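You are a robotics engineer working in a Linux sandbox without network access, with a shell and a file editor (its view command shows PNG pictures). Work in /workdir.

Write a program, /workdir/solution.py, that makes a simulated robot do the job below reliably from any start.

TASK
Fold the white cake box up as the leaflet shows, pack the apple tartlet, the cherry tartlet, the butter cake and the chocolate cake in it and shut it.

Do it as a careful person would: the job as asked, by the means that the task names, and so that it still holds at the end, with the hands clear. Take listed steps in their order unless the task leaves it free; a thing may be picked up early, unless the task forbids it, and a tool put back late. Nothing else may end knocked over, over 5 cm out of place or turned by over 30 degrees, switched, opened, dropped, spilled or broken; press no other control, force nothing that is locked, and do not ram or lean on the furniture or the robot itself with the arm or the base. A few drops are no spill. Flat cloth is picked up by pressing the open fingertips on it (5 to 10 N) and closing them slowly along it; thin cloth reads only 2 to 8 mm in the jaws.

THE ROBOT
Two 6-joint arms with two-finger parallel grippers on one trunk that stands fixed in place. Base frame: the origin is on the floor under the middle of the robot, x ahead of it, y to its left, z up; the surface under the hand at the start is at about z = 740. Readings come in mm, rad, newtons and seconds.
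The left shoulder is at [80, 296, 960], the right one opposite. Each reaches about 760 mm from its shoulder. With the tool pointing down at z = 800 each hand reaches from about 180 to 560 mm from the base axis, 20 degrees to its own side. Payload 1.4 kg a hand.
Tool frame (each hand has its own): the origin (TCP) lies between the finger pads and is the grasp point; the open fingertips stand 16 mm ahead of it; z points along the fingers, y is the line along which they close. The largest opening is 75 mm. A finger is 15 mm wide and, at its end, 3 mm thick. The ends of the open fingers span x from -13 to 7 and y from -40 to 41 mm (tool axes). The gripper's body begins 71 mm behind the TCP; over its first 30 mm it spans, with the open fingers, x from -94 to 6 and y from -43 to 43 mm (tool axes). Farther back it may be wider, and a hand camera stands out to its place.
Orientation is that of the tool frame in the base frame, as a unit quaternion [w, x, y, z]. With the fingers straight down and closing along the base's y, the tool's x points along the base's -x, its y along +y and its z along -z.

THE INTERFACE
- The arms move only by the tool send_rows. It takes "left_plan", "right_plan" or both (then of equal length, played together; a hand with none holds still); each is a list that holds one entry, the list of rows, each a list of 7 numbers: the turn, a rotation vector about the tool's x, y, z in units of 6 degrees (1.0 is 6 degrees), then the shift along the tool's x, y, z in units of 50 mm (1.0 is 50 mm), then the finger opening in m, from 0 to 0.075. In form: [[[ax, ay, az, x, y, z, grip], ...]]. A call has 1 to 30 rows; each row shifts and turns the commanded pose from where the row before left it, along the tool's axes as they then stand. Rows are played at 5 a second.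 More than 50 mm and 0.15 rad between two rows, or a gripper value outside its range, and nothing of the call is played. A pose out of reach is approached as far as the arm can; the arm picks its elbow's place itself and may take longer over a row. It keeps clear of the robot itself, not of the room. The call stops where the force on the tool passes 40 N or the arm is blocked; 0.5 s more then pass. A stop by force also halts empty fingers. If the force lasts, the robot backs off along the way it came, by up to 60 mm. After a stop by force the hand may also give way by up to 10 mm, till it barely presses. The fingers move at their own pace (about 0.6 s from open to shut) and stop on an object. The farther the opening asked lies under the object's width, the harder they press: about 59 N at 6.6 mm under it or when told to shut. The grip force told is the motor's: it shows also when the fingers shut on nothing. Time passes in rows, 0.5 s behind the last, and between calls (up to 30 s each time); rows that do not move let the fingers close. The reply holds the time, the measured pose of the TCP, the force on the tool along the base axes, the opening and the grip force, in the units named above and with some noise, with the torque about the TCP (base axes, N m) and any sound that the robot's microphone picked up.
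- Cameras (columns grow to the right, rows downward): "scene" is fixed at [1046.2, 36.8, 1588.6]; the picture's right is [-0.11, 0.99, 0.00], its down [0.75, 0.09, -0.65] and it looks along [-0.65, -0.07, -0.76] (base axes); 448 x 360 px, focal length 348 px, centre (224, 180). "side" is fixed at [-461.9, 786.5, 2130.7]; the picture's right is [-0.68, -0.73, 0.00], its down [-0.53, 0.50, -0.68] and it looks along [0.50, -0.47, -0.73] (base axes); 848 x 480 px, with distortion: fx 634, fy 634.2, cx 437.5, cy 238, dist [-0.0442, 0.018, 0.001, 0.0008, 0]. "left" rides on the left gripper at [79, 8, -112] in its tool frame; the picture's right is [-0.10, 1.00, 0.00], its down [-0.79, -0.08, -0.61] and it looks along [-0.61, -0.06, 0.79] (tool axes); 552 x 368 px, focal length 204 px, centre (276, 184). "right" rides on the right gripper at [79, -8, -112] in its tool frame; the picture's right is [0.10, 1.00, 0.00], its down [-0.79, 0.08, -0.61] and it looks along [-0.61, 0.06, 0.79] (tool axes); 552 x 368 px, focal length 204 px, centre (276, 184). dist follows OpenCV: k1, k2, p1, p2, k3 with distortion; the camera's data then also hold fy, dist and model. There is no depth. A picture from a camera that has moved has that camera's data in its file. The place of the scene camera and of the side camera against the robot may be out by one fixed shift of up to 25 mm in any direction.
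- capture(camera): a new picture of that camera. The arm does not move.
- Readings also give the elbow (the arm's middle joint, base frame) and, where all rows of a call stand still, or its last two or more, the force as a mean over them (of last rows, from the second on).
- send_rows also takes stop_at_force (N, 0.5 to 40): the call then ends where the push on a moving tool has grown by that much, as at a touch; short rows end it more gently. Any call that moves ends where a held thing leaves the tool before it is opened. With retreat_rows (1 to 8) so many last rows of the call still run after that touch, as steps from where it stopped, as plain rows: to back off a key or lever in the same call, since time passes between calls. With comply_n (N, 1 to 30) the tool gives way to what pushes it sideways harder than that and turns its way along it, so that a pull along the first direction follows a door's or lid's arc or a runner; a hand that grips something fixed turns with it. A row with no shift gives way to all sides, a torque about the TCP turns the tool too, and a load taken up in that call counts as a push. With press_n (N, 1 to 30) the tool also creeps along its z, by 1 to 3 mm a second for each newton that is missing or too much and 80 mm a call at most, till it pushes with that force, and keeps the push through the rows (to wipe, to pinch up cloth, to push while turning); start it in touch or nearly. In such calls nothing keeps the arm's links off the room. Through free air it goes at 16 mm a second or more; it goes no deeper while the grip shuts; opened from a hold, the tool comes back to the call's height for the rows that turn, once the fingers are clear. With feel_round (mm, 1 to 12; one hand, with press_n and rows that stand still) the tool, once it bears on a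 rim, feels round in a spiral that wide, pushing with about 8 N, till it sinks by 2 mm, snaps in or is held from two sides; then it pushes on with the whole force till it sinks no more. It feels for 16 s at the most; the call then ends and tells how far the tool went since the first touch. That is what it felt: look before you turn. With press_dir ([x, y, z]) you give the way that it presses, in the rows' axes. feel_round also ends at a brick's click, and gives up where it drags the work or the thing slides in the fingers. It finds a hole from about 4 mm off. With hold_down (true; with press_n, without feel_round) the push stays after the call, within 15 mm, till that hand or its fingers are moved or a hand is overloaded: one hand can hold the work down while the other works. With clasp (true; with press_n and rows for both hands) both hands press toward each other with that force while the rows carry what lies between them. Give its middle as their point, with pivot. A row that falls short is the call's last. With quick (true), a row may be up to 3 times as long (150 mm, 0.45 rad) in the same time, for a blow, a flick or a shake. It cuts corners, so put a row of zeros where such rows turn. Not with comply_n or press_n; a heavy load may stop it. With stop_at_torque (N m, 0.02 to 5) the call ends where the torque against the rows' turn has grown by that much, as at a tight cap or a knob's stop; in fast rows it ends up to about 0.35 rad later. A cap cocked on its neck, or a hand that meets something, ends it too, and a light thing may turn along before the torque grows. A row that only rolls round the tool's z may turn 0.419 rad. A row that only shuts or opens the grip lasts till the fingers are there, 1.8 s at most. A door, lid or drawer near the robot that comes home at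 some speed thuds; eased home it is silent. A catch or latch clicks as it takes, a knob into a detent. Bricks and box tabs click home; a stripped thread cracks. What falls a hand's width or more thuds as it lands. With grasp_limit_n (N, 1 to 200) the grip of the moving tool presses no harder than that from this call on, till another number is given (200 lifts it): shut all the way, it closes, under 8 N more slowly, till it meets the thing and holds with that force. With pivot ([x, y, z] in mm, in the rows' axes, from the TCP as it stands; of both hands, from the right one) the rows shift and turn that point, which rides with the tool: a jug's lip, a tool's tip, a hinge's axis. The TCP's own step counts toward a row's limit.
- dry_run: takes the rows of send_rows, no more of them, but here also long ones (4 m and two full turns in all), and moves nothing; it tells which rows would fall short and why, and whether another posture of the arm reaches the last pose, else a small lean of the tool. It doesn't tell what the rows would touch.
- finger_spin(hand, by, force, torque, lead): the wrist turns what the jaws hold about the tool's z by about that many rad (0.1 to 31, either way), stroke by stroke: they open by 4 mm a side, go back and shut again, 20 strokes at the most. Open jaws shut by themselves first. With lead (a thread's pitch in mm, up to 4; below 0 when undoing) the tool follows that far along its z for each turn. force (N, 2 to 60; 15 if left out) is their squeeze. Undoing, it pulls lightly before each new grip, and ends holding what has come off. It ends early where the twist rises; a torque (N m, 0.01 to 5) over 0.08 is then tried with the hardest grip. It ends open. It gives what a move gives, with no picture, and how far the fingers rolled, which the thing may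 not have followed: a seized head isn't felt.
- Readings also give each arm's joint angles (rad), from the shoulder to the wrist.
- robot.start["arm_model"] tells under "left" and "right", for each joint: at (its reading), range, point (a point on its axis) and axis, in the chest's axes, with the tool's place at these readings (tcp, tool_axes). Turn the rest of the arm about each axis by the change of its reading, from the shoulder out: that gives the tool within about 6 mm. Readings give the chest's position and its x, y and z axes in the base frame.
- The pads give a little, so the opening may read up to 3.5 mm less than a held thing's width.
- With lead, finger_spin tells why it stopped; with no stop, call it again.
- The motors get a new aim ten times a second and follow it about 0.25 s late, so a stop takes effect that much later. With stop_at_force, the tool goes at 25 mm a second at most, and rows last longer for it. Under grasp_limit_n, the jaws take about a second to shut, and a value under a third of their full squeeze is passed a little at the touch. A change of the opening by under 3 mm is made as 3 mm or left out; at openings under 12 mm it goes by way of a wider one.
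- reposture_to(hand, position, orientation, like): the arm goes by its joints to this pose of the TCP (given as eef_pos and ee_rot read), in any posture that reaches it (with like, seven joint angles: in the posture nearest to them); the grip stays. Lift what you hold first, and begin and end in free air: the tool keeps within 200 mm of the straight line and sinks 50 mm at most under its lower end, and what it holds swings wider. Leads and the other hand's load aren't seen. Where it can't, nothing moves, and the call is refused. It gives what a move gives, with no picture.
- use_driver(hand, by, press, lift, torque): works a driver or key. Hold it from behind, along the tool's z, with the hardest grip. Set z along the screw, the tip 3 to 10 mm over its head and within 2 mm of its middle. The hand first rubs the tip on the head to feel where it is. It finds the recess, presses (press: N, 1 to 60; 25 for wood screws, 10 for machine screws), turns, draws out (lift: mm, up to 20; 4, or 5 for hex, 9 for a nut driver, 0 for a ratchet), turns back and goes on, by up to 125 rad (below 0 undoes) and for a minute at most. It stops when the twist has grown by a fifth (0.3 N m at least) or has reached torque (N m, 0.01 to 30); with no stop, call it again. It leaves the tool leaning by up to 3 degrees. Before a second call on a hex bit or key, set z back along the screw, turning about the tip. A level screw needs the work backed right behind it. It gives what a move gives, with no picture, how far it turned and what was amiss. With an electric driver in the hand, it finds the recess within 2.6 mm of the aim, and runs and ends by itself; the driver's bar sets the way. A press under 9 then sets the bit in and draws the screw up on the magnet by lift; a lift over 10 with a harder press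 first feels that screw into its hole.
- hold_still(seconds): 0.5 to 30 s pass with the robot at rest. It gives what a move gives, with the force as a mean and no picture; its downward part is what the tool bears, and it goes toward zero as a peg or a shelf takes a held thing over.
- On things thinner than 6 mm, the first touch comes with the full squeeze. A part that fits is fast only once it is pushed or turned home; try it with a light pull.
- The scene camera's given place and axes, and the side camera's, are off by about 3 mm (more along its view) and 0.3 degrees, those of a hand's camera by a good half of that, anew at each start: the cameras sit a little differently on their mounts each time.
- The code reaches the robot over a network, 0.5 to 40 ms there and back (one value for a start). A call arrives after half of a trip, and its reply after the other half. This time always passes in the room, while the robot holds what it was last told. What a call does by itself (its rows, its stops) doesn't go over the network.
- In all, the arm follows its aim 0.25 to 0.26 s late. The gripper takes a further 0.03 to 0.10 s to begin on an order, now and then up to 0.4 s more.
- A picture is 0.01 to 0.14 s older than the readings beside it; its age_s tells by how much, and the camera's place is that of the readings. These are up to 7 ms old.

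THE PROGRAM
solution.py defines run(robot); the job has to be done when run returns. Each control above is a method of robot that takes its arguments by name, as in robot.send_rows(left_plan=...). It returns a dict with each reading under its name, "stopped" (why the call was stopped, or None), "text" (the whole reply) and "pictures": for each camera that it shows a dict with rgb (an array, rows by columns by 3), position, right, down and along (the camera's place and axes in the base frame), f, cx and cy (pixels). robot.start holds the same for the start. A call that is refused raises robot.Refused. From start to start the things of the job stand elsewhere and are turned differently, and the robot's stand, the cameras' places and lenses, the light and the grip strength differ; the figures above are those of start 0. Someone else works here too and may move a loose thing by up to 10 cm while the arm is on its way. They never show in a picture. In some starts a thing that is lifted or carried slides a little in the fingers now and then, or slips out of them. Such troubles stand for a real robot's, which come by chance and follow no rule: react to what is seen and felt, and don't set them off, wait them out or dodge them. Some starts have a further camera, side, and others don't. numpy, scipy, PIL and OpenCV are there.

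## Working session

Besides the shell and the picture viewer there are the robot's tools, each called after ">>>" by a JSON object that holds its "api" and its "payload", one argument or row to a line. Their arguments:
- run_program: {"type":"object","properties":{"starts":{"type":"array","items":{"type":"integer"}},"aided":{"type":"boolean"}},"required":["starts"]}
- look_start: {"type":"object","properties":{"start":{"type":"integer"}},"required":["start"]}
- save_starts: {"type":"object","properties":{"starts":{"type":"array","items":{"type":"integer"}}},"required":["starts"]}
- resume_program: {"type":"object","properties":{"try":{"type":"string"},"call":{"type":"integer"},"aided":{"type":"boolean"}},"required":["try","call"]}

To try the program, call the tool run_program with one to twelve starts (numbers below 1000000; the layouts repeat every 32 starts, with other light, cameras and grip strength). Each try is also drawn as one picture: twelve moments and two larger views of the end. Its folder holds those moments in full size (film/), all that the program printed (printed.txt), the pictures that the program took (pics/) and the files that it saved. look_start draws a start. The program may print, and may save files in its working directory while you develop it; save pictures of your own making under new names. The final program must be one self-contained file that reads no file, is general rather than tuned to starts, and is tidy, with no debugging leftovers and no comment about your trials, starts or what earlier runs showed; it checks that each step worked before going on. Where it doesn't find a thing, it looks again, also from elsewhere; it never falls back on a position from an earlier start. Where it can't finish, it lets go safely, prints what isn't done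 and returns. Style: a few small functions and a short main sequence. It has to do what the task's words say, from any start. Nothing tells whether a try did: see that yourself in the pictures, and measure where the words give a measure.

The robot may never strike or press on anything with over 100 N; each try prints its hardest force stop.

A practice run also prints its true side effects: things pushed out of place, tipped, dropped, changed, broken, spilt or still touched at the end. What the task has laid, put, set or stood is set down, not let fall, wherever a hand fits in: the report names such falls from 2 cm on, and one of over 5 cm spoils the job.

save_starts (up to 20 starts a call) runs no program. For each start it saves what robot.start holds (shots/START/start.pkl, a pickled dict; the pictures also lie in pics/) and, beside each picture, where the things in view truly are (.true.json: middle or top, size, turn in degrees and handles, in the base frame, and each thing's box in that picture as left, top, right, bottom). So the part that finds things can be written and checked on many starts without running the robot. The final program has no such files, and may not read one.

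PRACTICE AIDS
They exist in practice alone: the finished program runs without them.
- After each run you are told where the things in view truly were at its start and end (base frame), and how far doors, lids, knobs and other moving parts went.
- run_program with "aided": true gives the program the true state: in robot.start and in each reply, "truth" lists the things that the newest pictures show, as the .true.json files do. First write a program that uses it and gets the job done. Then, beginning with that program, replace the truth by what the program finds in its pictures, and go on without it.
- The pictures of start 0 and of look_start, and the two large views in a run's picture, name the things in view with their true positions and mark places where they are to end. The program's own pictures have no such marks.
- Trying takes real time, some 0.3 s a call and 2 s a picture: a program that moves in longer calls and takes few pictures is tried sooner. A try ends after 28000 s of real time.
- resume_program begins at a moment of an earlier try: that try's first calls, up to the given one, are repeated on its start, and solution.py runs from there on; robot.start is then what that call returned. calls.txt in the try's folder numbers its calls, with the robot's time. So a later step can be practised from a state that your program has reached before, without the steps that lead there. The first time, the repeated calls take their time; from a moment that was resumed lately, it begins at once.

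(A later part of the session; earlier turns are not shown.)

```bash
cd /workdir; cat src/a_geo.py src/b_box.py src/c_arm.py
```

```text
import collections
import contextlib
import functools
import itertools
import re

import cv2
import numpy as np
from scipy.sparse.csgraph import dijkstra
from scipy.spatial import KDTree
from scipy.spatial.distance import cdist

# Lengths are in mm, angles in degrees (joints: rad), forces in N. Poses are 4 x 4 matrices;
# the arm's kinematics and the distances also take stacks of them.
TABLE = 740.0
X, Y, Z = EYE = np.eye(3)
DOWN = np.diag([-1.0, 1, -1])
TIP = np.array([1.0, 0, 16])


class Trouble(Exception):
    """A step did not work out."""


def rot(v):
    return cv2.Rodrigues(np.asarray(v, float))[0]


def rotvec(R):
    return cv2.Rodrigues(np.ascontiguousarray(R))[0].ravel()


def turn(axis, degrees):
    return rot(np.radians(degrees) * np.asarray(axis, float))


def pose(p, R=EYE):
    T = np.eye(4)
    T[:3, :3], T[:3, 3] = R, p
    return T


def on_table(x, y, yaw=0):
    return pose([x, y, TABLE], turn(Z, yaw))


def swing(point, axis, degrees):
    """The motion that turns about an axis through a point."""
    R = turn(axis, degrees)
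    return pose((EYE - R) @ point, R)


def inv(T):
    return pose(-T[:3, :3].T @ T[:3, 3], T[:3, :3].T)


def apply(T, points):
    return np.asarray(points) @ T[:3, :3].T + T[:3, 3]


def nudge(T, v):
    return T @ pose(v[:3], rot(np.radians(v[3:6])))


def gap(A, B):
    """The nudge that takes pose A to pose B."""
    D = inv(A) @ B
    return np.r_[D[:3, 3], np.degrees(rotvec(D[:3, :3]))]


def line(A, B, step=15.0, angle=5.0):
    d = gap(A, B)
    n = int(max(np.linalg.norm(d[:3]) / step, np.linalg.norm(d[3:]) / angle)) + 1
    return [nudge(A, d * (k + 1) / n) for k in range(n)]


def square(M):
    u, _, vt = np.linalg.svd(np.array(M, float))
    return u @ vt


def unit(v):
    return np.asarray(v, float) / np.linalg.norm(v)


def wrap(degrees):
    return (degrees + 180) % 360 - 180


def tool_at(place, R, tip=TIP):
    """The tool's pose with orientation R and its point tip at the place given."""
    return pose(np.asarray(place, float) - R @ tip, R)


def backed(T, by):
    return T @ pose([0, 0, -by])


def block(T, low, high):
    """An obstacle: the cuboid between two corners in the frame T."""
    low, high = np.array(low, float), np.array(high, float)
    return np.c_[inv(T @ pose((low + high) / 2))[:3], (high - low) / 2]


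def moved(T, balls):
    """Balls (x, y, z, radius) taken along by a pose."""
    return balls @ np.swapaxes(T * np.c_[np.ones((4, 3)), [0, 0, 0, 1]], -1, -2) + T[..., None, :, 3] * [1, 1, 1, 0]


def room(balls, blocks):
    """Least distance between balls and blocks."""
    blocks, balls = np.float32(blocks).reshape(-1, 3, 5), np.float32(balls)
    x, y, z = (np.abs(balls[..., :3] @ blocks[:, k, :3].T + blocks[:, k, 3]) - blocks[:, k, 4] for k in range(3))
    deep = np.maximum(np.maximum(x, y), z)
    far = np.sqrt(sum(np.maximum(d, 0) ** 2 for d in (x, y, z))) + np.minimum(deep, 0)
    return (far - balls[..., 3:]).min((-1, -2), initial=1e3)


def apart(balls, others):
    """Least distance between two sets of balls."""
    far = cdist(balls[..., :3].reshape(-1, 3), others[:, :3]) - others[:, 3]
    return (far.min(1, initial=1e3).reshape(balls.shape[:-1]) - balls[..., 3]).min(-1)


def screwed(twist, angles):
    """The turns by these angles (rad) about the axis of a twist matrix."""
    angles = np.asarray(angles)[..., None, None]
    return np.eye(twist.shape[-1]) + np.sin(angles) * twist + (1 - np.cos(angles)) * (twist @ twist)
# The blank in its own frame: origin under the middle of the floor, x to the right side, y to the lid.
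def mirrored(half):
    return half + [(-x, y) for x, y in half[::-1]]


def blank():
    """Each panel's parent, a point and the axis of its crease, and its outline."""
    panels = {
        'floor': (None, None, None, mirrored([(86.5, -74), (86.5, 74)])),
        'front': ('floor', -74 * Y, -X, mirrored([(86.5, -121), (86.5, -74)])),
        'top': ('front', -121 * Y, -X, mirrored([(83.5, -128), (83.5, -121)])),
        'inner': ('top', -128 * Y, -X, mirrored([(30, -171.5), (31, -174.5), (64, -174.5), (65, -171.5), (81.3, -171.5), (83.7, -128)])),
        'back': ('floor', 74 * Y, X, mirrored([(86.5, 74), (86.5, 120.7)])),
        'lid': ('back', 120.7 * Y, X, mirrored([(83, 120.7), (83, 259)])),
        'flap': ('lid', 259 * Y, X, mirrored([(77.5, 259), (66, 297.5)])),
    }
    for hand, s in SIGN.items():
        side = hand + ' side'
        for name, parent, point, axis, outline in (
            (side, 'floor', s * 86.5 * X, -s * Y, [(86.5, -70.7), (134, -70.7), (134, 70.7), (86.5, 70.7)]),
            (hand + ' front ear', side, -70.7 * Y, -X, [(88.5, -129.5), (122, -129.5), (132, -111), (132, -70.7), (88.5, -70.7)]),
            (hand + ' back ear', side, 70.7 * Y, X, [(89, 70.7), (132, 70.7), (132, 105), (122, 124), (89, 124)]),
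            (hand + ' wing', 'lid', s * 82 * X, -s * Y, [(82, 124.5), (98, 133.5), (111, 150), (121.5, 170), (121.5, 237), (82, 252)]),
        ):
            panels[name] = parent, point, axis, [(s * x, y) for x, y in outline][::s]
    return panels


SIGN = {'right': 1, 'left': -1}
OPPOSITE = {'right': 'left', 'left': 'right'}
PANELS = blank()
SIDES, WINGS = ([f'{hand} {kind}' for hand in SIGN] for kind in ('side', 'wing'))
SLOTS = [[(s * 47.5 + a, -67 + b) for a, b in ((-18.3, -2.2), (-18.3, 2.2), (18.3, 2.2), (18.3, -2.2))] for s in (1, -1)]
SKIN = 1.5
MOVES = 'dx', 'dy', 'lift', 'spin', 'roll', 'pitch'


def panel_poses(box, state):
    """A state holds the creases' angles, and how the floor is moved from its place: dx, dy, lift, spin, roll (right end up), pitch (back end up)."""
    dx, dy, lift, spin, roll, pitch = (state.get(key, 0) for key in MOVES)
    poses = {'floor': box @ pose([dx, dy, lift + SKIN], turn(Z, spin)) @ swing(-86.5 * np.sign(roll) * X, -Y, roll) @ swing(-74 * np.sign(pitch) * Y, X, pitch)}
    for name, (parent, point, axis, _) in PANELS.items():
        if parent:
            poses[name] = poses[parent] @ swing(point, axis, state.get(name, 0))
    return poses


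def sweep(*stops, step=5.0):
    """The states on the way through the stops; each stop names only what changes."""
    states = [stops[0]]
    for stop in stops[1:]:
        last = states[-1]
        change = {key: stop[key] - last.get(key, 0) for key in stop}
        n = int(max(abs(by) / (3 if key in MOVES[:3] else 1) for key, by in change.items()) / step) + 1
        states += [{**last, **{key: stop[key] - by * (n - 1 - k) / n for key, by in change.items()}} for k in range(n)]
    return states


def bricks():
    """The panels as blocks in the flat blank. A wing tapers, so it takes three."""
    for name, (_, point, _, outline) in PANELS.items():
        s = np.sign(outline[0][0])
        for corners in [[(s * 82, a), (s * x, b)] for x, a, b in ((94, 127, 250), (107, 138, 245), (121.5, 160, 240))] if 'wing' in name else [outline]:
            yield name, block(np.eye(4), [*np.min(corners, 0), -SKIN], [*np.max(corners, 0), SKIN])


BRICK_NAMES, BRICKS = (np.array(column) for column in zip(*bricks()))


def panel_blocks(box, angles):
    poses = {name: inv(T) for name, T in panel_poses(box, angles).items()}
    return np.dstack([BRICKS[:, :, :4] @ [poses[name] for name in BRICK_NAMES], BRICKS[:, :, 4]])


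def finger_balls():
    balls = []
    for h, thick in ((1, 2.2), (8, 3.7), (16, 5.4), (25, 7.3), (35, 9.5), (47, 15), (60, 23), (72, 28)):
        for x in np.linspace(6 - thick / 2, min(-4 - h, 30 - 1.6 * h) + thick / 2, 2 + h // 14):
            balls += [(x, s * thick / 2, 16 - h, thick / 2) for s in (1, -1)]
    return np.array(balls)


FINGERS = finger_balls()
HAND = np.array([(79, 0, -112, 24), (42, 0, -115, 12), (12, 0, -115, 12), (-44, -38, -125, 27), (-44, 38, -125, 27), (-44, 0, -140, 34)]
                + [(x, y, -82, 17) for x in (-78, -44, -10) for y in (-28, 0, 28)], float)
JAWS = np.array([(x, s * y, z, 12) for s in (1, -1) for x, y, z in ((-86, 52, -56), (-45, 52, -42), (-4, 56, -52), (-5, 44, 8))], float)
# The links' balls: how far along the link from its joint, how far out from it, radius.
LINKS = {3: np.array([(70, 0, 34), (60, 70, 34), (83, 72, 34), (0, 0, 48)]),
         2: np.array([(213, 11, 39), (156, 27, 33), (100, 35, 38), (28, 44, 79)]),
         1: np.array([(along, 0, 42) for along in (200, 150, 100, 50, 0)])}
NO_LOAD = np.zeros((0, 4))
STAND = [block(np.eye(4), (-90, -430, 790), (165, 430, 851)), block(np.eye(4), (-120, -80, 0), (60, 80, 1600))]


class Arm:
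    """One arm: its kinematics, how far it truly is from its readings, and the rows that steer it."""

    # The unknown errors: joint offsets, sag per N m, play of the wrist, gain of two joints, base pose,
    # camera mount, and what is left over at a single picture.
    SPREAD = np.r_[1, 1.5, 1.5, 2.5, 2.5, 4, 0.07, 0.1, 0.3, 0.4, 0.3, 1.0, 0.5, 4, 4, 4, 0.6, 1, 0.3, np.repeat([1.7, 0.2, 0.9, 0.2], 3)]
    TYPICAL = np.r_[np.zeros(6), 0.03, 0.05, 0.5, 0.5, 0.25, np.zeros(20)]
    STIFFNESS = np.array([80, 80, 80, 10, 10, 10])
    MASS = np.array([0, 1.5, 1.0, 0.47, 0.37, 0.55])
    FRICTION = np.radians([0.18, 0.7, 0.5, 0.33, 0.38, 0.42])
    DROOP = np.radians([0, 0.3, -0.3, 0, 0, 0])

    def __init__(self, start, name):
        model = start['arm_model'][name]
        self.name = name
        self.used = [i for i, a in enumerate(model['axis']) if np.any(a)]
        chest = pose(start['chest position'], square(start['chest axes']).T)
        self.at, self.range, point, axis = (np.array(model[k], float)[self.used] for k in ('at', 'range', 'point', 'axis'))
        self.point, self.axis = apply(chest, point), np.array([chest[:3, :3] @ unit(a) for a in axis])
        self.point[4] = self.point[5] + self.axis[5] * (self.axis[5] @ (self.point[4] - self.point[5]))
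        self.tool = chest @ pose(model['tcp'], square(model['tool_axes']).T)
        self.twist = np.array([np.r_[np.c_[np.cross(EYE, a), np.cross(p, a)], np.zeros((1, 4))] for p, a in zip(self.point, self.axis)])
        self.shells = {joint: np.c_[self.point[joint] + link[:, :2] @ [along, np.cross(along, self.axis[joint])], link[:, 2]]
                       for joint, link in LINKS.items() for along in [unit(self.point[joint + 1] - self.point[joint])]}
        self.errors = self.TYPICAL.copy()
        self.hear(start)
        self.rebase()
        self.grip, self.load = self.width, NO_LOAD

    def links(self, q):
        """How each link has moved from where the model has it."""
        return list(itertools.accumulate(np.moveaxis(screwed(self.twist, q - self.at), -3, 0), np.matmul))

    def chain(self, q):
        """The tool's pose as it is read."""
        return self.links(q)[5] @ self.tool

    def solve(self, T):
        """The joint angles for a pose, not checked against their ranges."""
        (across, bend, roll), hats = self.axis[[1, 4, 5]], self.twist[:, :3, :3]
        out, M = hats[1] @ Z, T @ inv(self.tool)
        flat = lambda v: v @ out + 1j * v[..., 2]
        wrist = M[..., :3, :] @ np.r_[self.point[4], 1] - self.point[0]
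        yaw = np.arctan2(wrist @ across, wrist @ out) * self.axis[0, 2]
        back = screwed(hats[0], -yaw)
        R = back @ M[..., :3, :3]
        tilt = (np.arccos(roll @ across) - np.arccos(np.clip(R @ roll @ across, -1, 1))) * np.sign(hats[4] @ roll @ across)
        pitch = np.angle(flat(screwed(hats[4], tilt) @ roll) / flat(R @ roll))
        rest = screwed(hats[4], -tilt) @ screwed(hats[1], -pitch) @ R @ bend
        spin = np.arctan2(rest @ hats[4].T @ roll, rest @ bend)
        shoulder, upper, fore, last = flat(np.diff(self.point[:5], axis=0))
        reach = flat((back @ wrist[..., None])[..., 0]) - shoulder - last * np.exp(-1j * pitch)
        fold = np.arccos(np.clip((abs(reach) ** 2 - abs(upper) ** 2 - abs(fore) ** 2) / (2 * abs(upper * fore)), -1, 1)) + np.angle(fore / upper)
        lift = np.angle((upper + fore * np.exp(-1j * fold)) / reach)
        return np.angle(np.exp(1j * (self.at + np.stack([yaw, lift, fold, pitch - lift - fold, tilt, spin], -1))))

    def slack(self, q):
        """Degrees left to the nearest joint limit or to a stretched elbow."""
        return np.degrees(np.minimum(np.minimum(q - self.range[:, 0], self.range[:, 1] - q).min(-1), q[..., 2] - 0.45))

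    def levers(self, q, masses, way):
        """The torque on each joint, in N m, of forces along one direction at points (x, y, z, 1) times their size that ride on the links."""
        links = np.stack(self.links(q), -3)
        beyond = np.flip(np.cumsum(np.flip(links @ masses[..., None], -3), -3), -3)
        R, local = links[..., :3, :3], beyond[..., :3, :] - links[..., :3, 3:] * beyond[..., 3:, :]
        speeds = self.twist[:, :3, :3] @ (np.swapaxes(R, -1, -2) @ local) + self.twist[:, :3, 3:] * beyond[..., 3:, :]
        return ((R @ speeds)[..., 0] @ np.asarray(way)[..., None])[..., 0] / 1000

    def bend(self, q, x):
        """How far the joints truly are from their readings q, given the errors x."""
        middles = np.r_[(self.point[:-1] + self.point[1:]) / 2, [apply(self.tool, [-40, 0, -100])]]
        load = self.levers(q, self.MASS[:, None] * np.c_[middles, np.ones(6)], -9.81 * Z)
        d = x[:6] + np.r_[0, x[6:10], 0] * load + np.r_[x[11], 0, 0, 0, x[12], 0] * (q - [0.5, 0, 0, 0, 1.57, 0])
        d[..., 3] += x[10] * np.tanh(load[..., 3] / 0.05)
        return np.radians(d)

    def base(self, x):
        return nudge(pose(self.point[0]), x[13:19]) @ pose(-self.point[0])

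    def true(self, q=None, x=None):
        """Where the tool truly is at the readings q."""
        q, x = self.q if q is None else q, self.errors if x is None else x
        return nudge(self.base(x) @ self.chain(q + self.bend(q, x)), x[25:31])

    def joints(self, T):
        """The readings at which the tool truly is at T."""
        x = self.errors
        real = self.solve(inv(self.base(x)) @ T @ inv(nudge(np.eye(4), x[25:31])))
        return real - self.bend(real, x)

    def balls(self, q, width, T=None):
        """As balls: the fingers with their load, the hand, the links, and all with the room that the robot keeps for open fingers."""
        T, links = self.true(q) if T is None else T, self.links(q)
        fingers = np.r_[FINGERS + np.outer(np.sign(FINGERS[:, 1]), [0, width / 2, 0, 0]), self.load]
        hand, rest = moved(T, HAND), np.concatenate([moved(links[joint], shell) for joint, shell in self.shells.items()], -2)
        return moved(T, fingers), hand, rest, np.concatenate([moved(T, JAWS), hand, rest], -2)

    def leaning(self, place, lean, yaw, way=0):
        """The orientation for fingers at a place, turned by yaw, that lean toward the arm's base or by way beside it."""
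        away = np.degrees(np.arctan2(*(place - self.point[0])[1::-1]))
        return turn(turn(Z, away + way) @ Y, -lean) @ turn(Z, away + yaw) @ DOWN

    def hear(self, reply):
        w, *v = reply[self.name + '_ee_rot']
        self.read = pose(reply[self.name + '_eef_pos'], rot(2 * np.arctan2(np.linalg.norm(v), w) * unit(v)))
        self.q = (np.array(reply[self.name + '_joint angles'])[self.used] + self.solve(self.read)) / 2
        self.width, self.force = reply[self.name + '_width'], np.array(reply[self.name + '_force'])

    def rebase(self):
        self.sent, self.aim, self.beyond, self.lead = self.read, self.q, self.q, np.zeros(6)

    def settle(self):
        """In free air: if the joints are not where they were sent, work out again what the robot was last told."""
        astray = np.any(np.abs(self.q - self.aim) > 2 * self.FRICTION + 0.006)
        if astray:
            self.sent = self.chain(self.q + self.lead * self.FRICTION - self.DROOP)
        return astray

    def give(self, q, push):
        """How far the joints must be sent beyond q for the tips to push as asked."""
        return self.levers(q, np.outer(np.arange(6) == 5, [*apply(self.tool, TIP), 1]), push) / self.STIFFNESS

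    def lag(self, way):
        """The push along a direction that the tips lack to reach their aim."""
        give = self.give(self.q, way)
        return (give * self.STIFFNESS) @ (self.aim - self.q) / (give ** 2 @ self.STIFFNESS)

    def strength(self, q, way):
        """The hardest push along a direction for which the robot does not yet take the arm for blocked."""
        give = self.give(q, way)
        change = self.chain(q + give) - self.chain(q)
        return np.min([0.17 / np.abs(give).max(-1), 135 / np.linalg.norm(change[..., 3], axis=-1), 0.4 / np.linalg.norm(change[..., :3], axis=(-1, -2))], 0)

    def row(self, q, grip, push):
        """The row that takes the joints to q. It leads them by what friction holds back and by the push."""
        q = np.clip(q, *self.range.T)
        self.lead = np.clip(self.lead + (q - self.aim) / 0.006, -1, 1)
        self.aim, self.beyond, self.grip = q, q + self.give(q, push), grip
        d = gap(self.sent, self.chain(np.clip(self.beyond + self.lead * self.FRICTION - self.DROOP, *self.range.T)))
        d /= max(1, np.linalg.norm(d[:3]) / 49, np.linalg.norm(d[3:]) / 8.5)
        self.sent = nudge(self.sent, d)
        return [*map(float, d[3:] / 6), *map(float, d[:3] / 50), float(np.clip(grip, 0, 75) / 1000)]
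```

```bash
cd /workdir; cat src/d_vis.py src/e_rig.py
```

```text
def rim(outline, step=4.0):
    """Points along an outline, and its direction at each."""
    corners = np.c_[outline, np.zeros(len(outline))]
    sides = [(a, b, int(np.linalg.norm(b - a) / step)) for a, b in zip(corners, np.roll(corners, -1, 0))]
    return np.array([(a + (b - a) * (k + 0.5) / n, unit(b - a)) for a, b, n in sides for k in range(n)]).swapaxes(0, 1)


RIMS = {name: rim(panel[3]) for name, panel in PANELS.items()}
RIMS['floor'] = np.hstack([RIMS['floor'], *map(rim, SLOTS)])
CAKE_HEIGHT, CELL = 18.0, 4.0
GRID = np.stack(np.meshgrid(np.arange(0, 1100, CELL), np.arange(-760, 760, CELL), [TABLE]), -1)[:, :, 0]


def blueness(rgb):
    return np.log((rgb[..., 2] + 8) / (rgb[..., 0] + 8))


def sample(image, uv, border=cv2.BORDER_REPLICATE):
    return cv2.remap(image, *np.moveaxis(uv, -1, 0).astype(np.float32), cv2.INTER_LINEAR, borderMode=border)


def grown(mask, by):
    """The mask grown by so many pixels, or shrunk if that is below 0."""
    disc = cv2.getStructuringElement(cv2.MORPH_ELLIPSE, (2 * abs(by) + 1,) * 2)
    return (cv2.dilate if by > 0 else cv2.erode)(mask.astype(np.uint8), disc) > 0


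def draw(shape, panels):
    """A mask of polygons, each given as rings in pixels."""
    mask = np.zeros(shape, np.uint8)
    for rings in panels:
        cv2.fillPoly(mask, [np.int32(8 * np.clip(ring, -2e4, 2e4)) for ring in rings], 1, shift=3)
    return mask


def faces(box, state):
    """Both faces and the middle of every panel, as rings of corners."""
    return [[apply(T, np.c_[ring, np.full(len(ring), z)]) for ring in [PANELS[name][3]] + SLOTS * (name == 'floor')]
            for name, T in panel_poses(box, state).items() for z in (-SKIN, 0, SKIN)]


class View:
    """A picture with its camera's pose, sorted by colour into the blue table, the white card, and warm-coloured things."""

    def __init__(self, pic):
        self.pose = pose(pic['position'], square([pic['right'], pic['down'], pic['along']]).T)
        self.focus, self.centre = pic['f'], np.array([pic['cx'], pic['cy']]) - 0.5
        self.rgb = cv2.GaussianBlur(pic['rgb'].astype(np.float32), (0, 0), 0.7)
        self.shape, blue = self.rgb.shape[:2], blueness(self.rgb)
        table = np.median(np.r_[0.4, blue[(blue > 0.2) & (self.rgb[..., 2] > 70)]])
        white = np.median(np.r_[0, blue[(np.abs(blue) < 0.22) & (self.rgb.min(2) > 120)]])
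        self.table, self.warm = (blue > 0.55 * table + 0.45 * white) & (self.rgb[..., 2] > 60), (blue < table - 0.66) & (self.rgb[..., 0] > 70)
        card = (blue < 0.37 * table + 0.63 * white) & (blue > table - 0.75) & (self.rgb.min(2) > 75)
        self.evidence = 1.0 * grown(card, -2) - grown(self.table, -2)

    def pixels(self, points, camera=None):
        """Where points lie in the picture, for the camera's own pose or another."""
        d = apply(inv(self.pose if camera is None else camera), points)
        return self.focus * d[..., :2] / np.maximum(d[..., 2:], 5.0) + self.centre

    def at(self, layer, points=GRID):
        """A layer of the picture as seen at points in the room; 0 outside the picture."""
        return sample(layer.astype(np.float32), np.clip(self.pixels(points), -9, 9e3), cv2.BORDER_CONSTANT)

    def silhouette(self, box, state, camera=None):
        return draw(self.shape, [[self.pixels(ring, camera) for ring in rings] for rings in faces(box, state)])

    def belies(self, camera, state):
        """Whether the bare table runs on unbroken across the box's outline, for a camera at that pose in the box's frame."""
        poses, bare = panel_poses(inv(camera), state), 0
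        for name, P, out in self.outline(camera, state):
            across = self.pixels(apply(poses[name], P), np.eye(4))[:, None] + out[:, None] * np.arange(-7, 6)[:, None]
            even = np.ptp(np.log(sample(self.rgb, across) + 8), axis=1).max(1) < 0.2
            bare += np.sum(even & (sample(np.float32(self.table), across).min(1) > 0.5))
        return bare > 9

    def telling(self, box, state, loose, camera):
        """How well a picture from that pose would show the loose panels move."""
        shapes = ([self.silhouette(box, {**state, name: state.get(name, 0) + by}, camera) for by in (-4, 4)] for name in loose)
        return np.mean([np.sqrt(np.sum(a != b)) for a, b in shapes])

    def search(self, place, state, within):
        """The places within a distance of this one where the box's shape fits the picture best, the best first."""
        evidence, eye, found = self.at(self.evidence), self.pose[:3, 3], []
        cast = lambda P: (eye + (P - eye) * (eye[2] - TABLE) / np.maximum(eye[2] - P[:, 2:], 20))[:, :2]
        for yaw in range(-180, 180, 4):
            shape = draw((201, 201), [[(cast(ring) - place[:2]) / CELL + 100 for ring in rings] for rings in faces(on_table(*place[:2], yaw), state)[1::3]]) > 0
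            inner, outer = shape & ~grown(shape, -6), grown(shape, 4) & ~shape
            fit = cv2.filter2D(evidence, -1, sum(k * part / (1 + part.sum()) for k, part in ((1, shape), (1, inner), (-2, outer))), borderType=cv2.BORDER_CONSTANT)
            fit -= 9 * (np.linalg.norm(GRID[..., :2] - place[:2], axis=-1) > within)
            found.append((fit.max(), *GRID.reshape(-1, 3)[fit.argmax(), :2], yaw))
        peaks = [f for k, f in enumerate(found) if f[0] >= max(found[(k + d) % len(found)][0] for d in range(-5, 6))]
        yield from (np.array(f[1:]) for f in sorted(peaks, reverse=True)[:2])

    def cakes(self, around):
        """The warm-coloured cylinders of a cake's size whose tops are near a point and at its height: how sure they are, how much green they have, and their places."""
        steps = np.arange(-100, 101) * 1.5
        grid, near = around + np.stack(np.meshgrid(steps, steps, [0]), -1)[:, :, 0], steps[80:121] + 1j * steps[80:121, None]
        ring, disc = np.exp(2j * np.angle(near) - (np.abs(near) - 24.5) ** 2 / 4), np.abs(near) < 21
        over = lambda layer, kernel: cv2.filter2D(np.float32(layer), -1, kernel, borderType=cv2.BORDER_CONSTANT)

        def edged(depth, arc):
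            light = np.log(self.at(self.rgb, grid - depth * Z) + 12)
            slope = (cv2.Sobel(light, -1, 1, 0) + 1j * cv2.Sobel(light, -1, 0, 1)) ** 2
            edge = slope.sum(2) / (np.abs(slope).sum(2) + 0.3)
            return sum(over(part(edge), part(arc) / np.abs(arc).sum()) for part in (np.real, np.imag))

        foot = ring * (np.real(near * complex(*(self.pose[:2, 3] - around[:2])).conjugate()) >= 0)
        fit, rgb = 0.68 * edged(0, ring) + 0.32 * edged(CAKE_HEIGHT, foot), self.at(self.rgb, grid)
        warm, green = (over(layer, disc / disc.sum()) for layer in (rgb[..., 0] > 1.2 * rgb[..., 2], rgb[..., 1]))
        peaks = (fit > 0.36) & (warm > 0.6) & (fit == cv2.dilate(fit, np.ones((25, 25))))
        return list(zip(fit[peaks], green[peaks], grid[peaks]))

    def outline(self, camera, state):
        """The points of the panels' rims that lie on the box's silhouette: panel, places in it, outward directions in the picture."""
        mask, found = 255 * self.silhouette(np.eye(4), state, camera), []
        for (name, T), face in itertools.product(panel_poses(np.eye(4), state).items(), (SKIN * Z, -SKIN * Z)):
            (P, along), C = RIMS[name], inv(T) @ camera
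            uv, ahead, inward, behind = (self.pixels(P + face + d, C) for d in (0, along, np.cross(Z, along), -2 * face))
            out = (ahead - uv)[:, ::-1] * (1, -1) / (np.linalg.norm(ahead - uv, axis=1)[:, None] + 1e-9)
            out *= np.sign(np.sum(out * (uv - inward), 1))[:, None]
            ok = (apply(inv(C), P)[:, 2] > 30) & np.all((uv > 4) & (uv + 5 < self.shape[::-1]), 1) & (np.sum(out * (uv - behind), 1) >= 0)
            ok &= sample(mask, (uv + 2.2 * out)[None])[0] < 60
            if ok.any():
                found.append((name, P[ok] + face, out[ok]))
        return found

    def edges(self, uv, out, reach):
        """How far out from each point the best step from card to table lies, and whether there is one."""
        steps = np.arange(-reach - 3, reach + 3.01, 0.5)
        rgb = sample(self.rgb, uv[:, None] + out[:, None] * steps[:, None])
        inner, outer, slope = rgb[:, :-12], rgb[:, 12:], rgb[:, 5:-7, 0] - rgb[:, 7:-5, 0]
        ok = (blueness(outer) - blueness(inner) > 0.15) & (inner[..., 0] > np.maximum(1.15 * outer[..., 0], 60))
        ok &= (outer[..., 2] > 0.25 * inner[..., 2]) & (inner[..., 2] > 0.75 * inner[..., 0])
        score = ok * slope * (1 - 0.5 * (steps[6:-6] / reach) ** 2)
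        i, k = np.arange(len(uv)), np.clip(score.argmax(1), 1, score.shape[1] - 2)
        a, b, c = (slope[i, k + d] for d in (-1, 0, 1))
        return steps[6 + k] + np.clip(0.25 * (a - c) / np.minimum(a - 2 * b + c, -1e-3), -0.5, 0.5), score[i, k] > 6

    def fit(self, camera, cover, state, free, reaches):
        """Lay the model's outline on the picture's. Given are the camera's pose in the box's frame with its covariance, and
        the spreads of the angles to be measured. Returns the camera's nudge, its covariance, the new state and spreads, or None."""
        prior = np.diag(np.r_[np.zeros(6), 1 / np.square(list(free.values()))])
        prior[:6, :6] = np.linalg.inv(cover)
        guess = lambda x: (nudge(camera, x), {**state, **{name: state.get(name, 0) + by for name, by in zip(free, x[6:])}})

        def where(x):
            C, angles = guess(x)
            poses = panel_poses(inv(C), angles)
            return self.pixels(np.vstack([apply(poses[name], P) for name, P, _ in points]), np.eye(4))

        x = np.zeros(len(prior))
        for reach in reaches:
            points = self.outline(*guess(x))
            if not points:
                return None
            out, uv, dx = np.vstack([p[2] for p in points]), where(x), 0 * x
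            off, seen = self.edges(uv, out, reach)
            J = np.stack([np.sum((where(x + 0.05 * e) - uv) * out, 1) / 0.05 for e in np.eye(len(x))], 1)
            for k in range(8):
                weight = 0.5 * seen / (1 + ((off - J @ dx) / max(0.6, reach / (2 + k))) ** 2)
                H = (J.T * weight) @ J + prior
                dx = np.linalg.solve(H, (J.T * weight) @ off - prior @ x)
            x = x + dx
        good = np.sum(seen & (np.abs(off - J @ dx) < 1.2))
        self.stats = good, seen.sum(), len(seen)
        if good >= max(30, 0.7 * seen.sum(), 0.15 * len(seen)):
            cover = np.linalg.inv(H)
            return x[:6], cover[:6, :6], guess(x)[1], dict(zip(free, np.sqrt(np.diag(cover)[6:]).clip(1.2)))


def likeliest(views, box, state, loose):
    """The state with the loose panels at the angles that explain the pictures best, and how well. Panels that hang together are varied together."""
    worth = lambda s: sum(view.evidence[view.silhouette(box, s) > 0].sum() - 3 * sum(abs(s.get(n, 0) - state.get(n, 0)) for n in loose) for view in views)
    best = state
    for names, step in [(pair, 10) for pair in zip(loose, loose[1:])] + [([name], 3) for name in loose]:
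        best = max([best] + [{**best, **dict(zip(names, angles))} for angles in itertools.product(*(range(-40 * ('ear' in name), 111, step) for name in names))], key=worth)
    return best, worth(best)
NO_PUSH = np.zeros(3)
TOP = block(np.eye(4), (100, -2000, 600), (2000, 2000, TABLE))
AMPLE = 20.0
NEAR, FAR = (12, 8, 5, 3, 3), (24, 16, 10, 6, 4, 3)


class Rig:
    """Both arms, what is known of the box and of the things round it, and moves that keep clear of them."""

    def __init__(self, robot):
        self.robot = robot
        self.arms = [Arm(robot.start, name) for name in SIGN]
        self.place, self.angles, self.doubt = np.array([420.0, 0, 0]), {}, {}
        self.eyes = {arm: self.view(arm, robot.start) for arm in self.arms}
        self.table, self.tall, self.low = None, [], []
        self.cover = np.diag(np.r_[99, 99, 30, Arm.SPREAD, Arm.SPREAD] ** 2)
        self.holder, self.clicks, self.tries, self.lost = None, 0, 0, True
        self.random = np.random.default_rng(0)

    @property
    def box(self):
        return on_table(*self.place)

    def other(self, arm):
        return self.arms[arm is self.arms[0]]

    def inland(self, point):
        """How far a point is in from the table's edge."""
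        return cv2.pointPolygonTest(self.table, point[:2], True)

    def scene(self, without=(), box=None, **angles):
        """The box's panels as blocks, with some creases at other angles."""
        blocks = panel_blocks(self.box if box is None else box, {**self.angles, **angles})
        return blocks, blocks[[name not in without for name in BRICK_NAMES]]

    def margin(self, arm, q, width, scene, others=NO_LOAD, T=None):
        """How freely the arm stands at q, in mm; below 0 it cannot stand there."""
        fingers, hand, links, hull = arm.balls(q, width, T)
        things = [*STAND, *self.tall, *self.low]
        own = np.linalg.norm(hand[..., None, :3] - links[..., None, 4:, :3], axis=-1) - hand[..., 3:] - links[..., None, 4:, 3]
        return np.min([2.5 * arm.slack(q), room(hull[..., len(JAWS):, :], [TOP, *things, *scene[0]]) - 5, room(fingers, things) - 3,
                       4 * room(fingers, scene[1]), 4 * ((fingers[..., 2] - fingers[..., 3]).min(-1) - TABLE + 7),
                       own.min((-1, -2)) + 10, room(hull, STAND) - 10, apart(hull, others) - 15], 0)

    def body(self, arm, q=None):
        """The balls of an arm, both where it stands and where it is sent, or else at q."""
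        return arm.balls(np.array([arm.aim, arm.beyond] if q is None else q), 0)[3].reshape(-1, 4)

    def swept(self, option):
        """The balls of an option's arm at all its stations: where they are, and where they are sent to make their push."""
        arm, _, stations = option[:3]
        qs = arm.joints(np.array([station[0] for station in stations]))
        sent = [q + arm.give(q, station[3]) if station[3:] else q for q, station in zip(qs, stations)]
        return self.body(arm, np.array([qs, sent])).reshape(2, -1, 4)

    def ranked(self, options, others=NO_LOAD, least=0):
        """Those options (arm, cost, [(pose, opening, scene, perhaps a push)], details) that have the least margin asked, with their scores, the best first.
        After failed tries the scores are partly drawn by lot, so that another way gets its turn."""
        options, groups = list(options), collections.defaultdict(list)
        margins = np.full(len(options), AMPLE)
        for k, (arm, _, stations, *_) in enumerate(options):
            for T, width, scene, *push in stations[-1:] + stations[:-1]:
                groups[arm, width, id(scene)].append((k, T, push[0] if push else NO_PUSH, scene))
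        for (arm, width, _), group in groups.items():
            if alive := [member[:3] for member in group if margins[member[0]] >= least]:
                ks, T, pushes = map(np.array, zip(*alive))
                q = arm.joints(T)
                margin = 2.5 * arm.slack(q)
                if (within := margin >= least).any():
                    margin[within] = self.margin(arm, q[within], width, group[0][3], others, T[within])
                if (within := (margin >= least) & pushes.any(1)).any():
                    sent = arm.balls(q[within] + arm.give(q[within], pushes[within]), 0)[3]
                    margin[within] = np.minimum(margin[within], 3 * (room(sent, STAND) - 14))
                np.minimum.at(margins, ks, margin)
        return sorted(((margin - option[1] - 4 * self.tries * self.random.random(), option) for margin, option in zip(margins, options) if margin >= least), key=lambda pair: -pair[0])

    def hear(self, reply):
        self.clicks += str(reply.get('heard')).count('click')
        for arm in self.arms:
            arm.hear(reply)

    def wait(self, seconds):
        self.hear(self.robot.hold_still(seconds=seconds))

    def play(self, plans, **options):
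        """Run each arm in plans through its steps (joint angles, opening, push); tell whether all were played."""
        while all(plans.values()):
            sent, rows = {arm: [(arm.sent, arm.aim)] for arm in plans}, {arm: [] for arm in plans}
            for arm, steps in plans.items():
                for step in steps[:30]:
                    rows[arm].append(arm.row(*step))
                    sent[arm].append((arm.sent, arm.aim))
            self.reply = self.robot.send_rows(**{arm.name + '_plan': [rows[arm]] for arm in plans}, **options)
            self.hear(self.reply)
            short = re.search(r'row (\d+).*short by ([\d.]+) mm', ' '.join(str(self.reply[key]) for key in self.reply if 'out of reach' in key))
            done = 30
            if self.reply['stopped']:
                log('STOP', self.reply['stopped'])
                for arm in plans:
                    arm.rebase()
                slid = re.search(r'row (\d+).*left the tool', self.reply['stopped'])
                if slid and len(arm.load):
                    arm.load = NO_LOAD
                    return False
                if not slid:
                    return False
                done = int(slid[1]) - 1
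            elif short:
                log('SHORT', short[0])
                for arm in plans:
                    (before, arm.aim), (after, _) = sent[arm][int(short[1]) - 1:][:2]
                    step = gap(before, after)
                    arm.sent = nudge(before, step * max(0, 1 - float(short[2]) / (np.linalg.norm(step[:3]) + 0.1)))
                return False
            plans = {arm: steps[done:] for arm, steps in plans.items()}
        return True

    def together(self, moves, **options):
        """Move each arm in moves through its (poses, openings, pushes)."""
        plans = {arm: list(zip(arm.joints(np.array(poses)), np.broadcast_to(arm.grip if grip is None else grip, len(poses)), np.broadcast_to(push, (len(poses), 3))))
                 for arm, (poses, grip, push) in moves.items()}
        if not self.play(plans, **options):
            raise Trouble('an arm was stopped')

    def move(self, arm, poses, grip=None, push=NO_PUSH, **options):
        self.together({arm: (poses, grip, push)}, **options)

    def go(self, arm, T, grip=None, push=NO_PUSH, step=15.0, **options):
        self.move(arm, line(arm.true(arm.aim), T, step), grip, push, **options)

    def route(self, arm, goal, width):
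        """Joint angles along a free way to the goal: straight if possible, else by way of higher places."""
        scene, others, ends = self.scene(), self.body(self.other(arm)), np.array([arm.aim, goal])
        places, leeway = arm.true(ends)[:, :3, 3], np.minimum(self.margin(arm, ends, width, scene, others), 15) - 2

        def leg(a, b):
            n = int(max(np.abs(b - a).max() / 0.12, np.abs(b - a)[:5].sum() / 0.16, np.abs(b - a)[:3].sum() / 0.075)) + 1
            return np.r_[np.linspace(a, b, n + 1)[1:], [b]]

        def via(q, reach):
            T = pose(self.random.normal([-0.2 * reach, 0, reach], reach / 3)) @ arm.true(q)
            return arm.joints(nudge(T, np.r_[0, 0, 0, self.random.normal(0, reach / 8, 3)]))

        for attempt in range(300):
            a, b = (via(q, self.random.uniform(40, 90 + attempt % 150 * 3)) for q in ends)
            stops = np.array([arm.aim, *([], [b], [a], [a, b])[min(attempt, 3)], goal])
            if arm.slack(stops[1:-1]).min(initial=9) > 3:
                qs = np.vstack([leg(*pair) for pair in zip(stops, stops[1:])])
                wanted = np.minimum((leeway + 0.2 * cdist(arm.true(qs)[:, :3, 3], places)).min(1), 2.5 * arm.slack(qs) - 0.1)
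                if np.all(self.margin(arm, qs, width, scene, others) >= np.minimum(wanted, 35 if attempt < 150 else 10)):
                    return qs
        raise Trouble(f'no free way for the {arm.name} arm')

    def travel(self, arm, T, grip=None):
        grip = arm.grip if grip is None else grip
        if not self.play({arm: [(q, grip, NO_PUSH) for q in self.route(arm, arm.joints(T), grip)]}):
            raise Trouble(f'the {arm.name} arm was stopped on its way')
        if arm.settle():
            log('RESYNC', arm.name, np.degrees(arm.q - arm.aim))
            self.play({arm: [(arm.aim, grip, NO_PUSH)] * 2})

    def park(self, arm):
        home = tool_at([270, -300 * SIGN[arm.name], TABLE + 190], DOWN)
        if np.abs(arm.joints(home) - arm.aim).max() > 0.05:
            self.travel(arm, home)

    def make_room(self, arm):
        """Park an arm; if the other is in its way, that one first."""
        try:
            self.park(arm)
        except Trouble:
            self.park(self.other(arm))
            self.park(arm)

    def clear(self):
        for arm in self.arms:
            self.make_room(arm)

    def view(self, arm, reply):
        """A view from a hand's camera, placed where that truly is."""
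        view = View(reply['pictures'][arm.name]); self.last = view
        view.arm, view.mount, view.pic = arm, inv(arm.read) @ view.pose, reply['pictures'][arm.name]
        arm.errors[25:] = 0
        view.pose = nudge(arm.true() @ view.mount, arm.errors[19:25])
        return view

    def snap(self, arm):
        reply = self.robot.capture(camera=arm.name)
        self.truth = reply.get('truth')
        return self.view(arm, reply)

    def expect(self, angles, doubt):
        """Take creases to stand at these angles, give or take so many degrees."""
        self.angles = {**self.angles, **angles}
        self.doubt.update(dict.fromkeys(angles, doubt))

    def match(self, view, place, drift, reaches):
        """Fit the box to a view, and learn from that where the box, its panels and the arm are. Tells whether it fitted."""
        arm, n, cover = view.arm, len(Arm.SPREAD), self.cover.copy()
        own = np.arange(n) + 3 + n * self.arms.index(arm)
        cover[own[25:]] = cover[:, own[25:]] = 0
        cover[own[25:], own[25:]] = Arm.SPREAD[25:] ** 2
        cover[:3, :3] += np.diag(np.square([drift[0], drift[0], drift[1]]))
        camera = lambda x: inv(on_table(*x[:3])) @ nudge(arm.true(x=x[own]) @ view.mount, x[own[19:25]])
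        x = np.r_[place, self.arms[0].errors, self.arms[1].errors]
        C, J = camera(x), np.zeros((6, len(x)))
        for i in (0, 1, 2, *own):
            J[:, i] = gap(C, camera(x + 0.01 * (np.arange(len(x)) == i))) / 0.01
        S = J @ cover @ J.T
        fit = view.fit(C, S, self.angles, self.doubt, reaches)
        record(self, view, C, S, self.doubt, fit)
        if not fit or view.belies(nudge(C, fit[0]), fit[2]):
            return False
        shift, spread, self.angles, self.doubt = fit
        K = cover @ J.T @ np.linalg.inv(S)
        x += K @ shift
        x += K @ gap(camera(x), nudge(C, shift))
        self.cover = cover - K @ (S - spread) @ K.T
        self.place, self.arms[0].errors, self.arms[1].errors = x[:3], x[3:3 + n], x[3 + n:]
        view.pose = self.box @ camera(x)
        return True

    def look(self, arm, drift=(0.5, 0.2)):
        """Check the box from where the hand is. It may have moved by about so many mm and degrees."""
        view = self.snap(arm)
        if not self.match(view, self.place, drift, NEAR) and view.belies(inv(self.box) @ view.pose, self.angles) and self.tries < 4:
            raise Trouble('the box is not as expected')

    def search(self, arm, loose, earlier):
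        """Find the box wherever it is in the hand's picture, and, with the earlier views, how its loose panels stand.
        A new place has to explain the pictures better than the known one."""
        view, angles, known, least = self.snap(arm), self.angles, self.table is not None, -np.inf
        self.doubt.update({name: min(8, 3 * self.doubt[name]) if earlier else 8 for name in loose})
        for place in itertools.chain([self.place] * known, view.search(self.place, angles, 170 if known else 400)):
            self.angles, worth = likeliest([*earlier, view], on_table(*place), angles, loose)
            least, drift = (worth, (5, 2)) if place is self.place else (least, (60, 15))
            if worth >= least and self.match(view, place, drift, FAR):
                return view
        self.angles = angles
```

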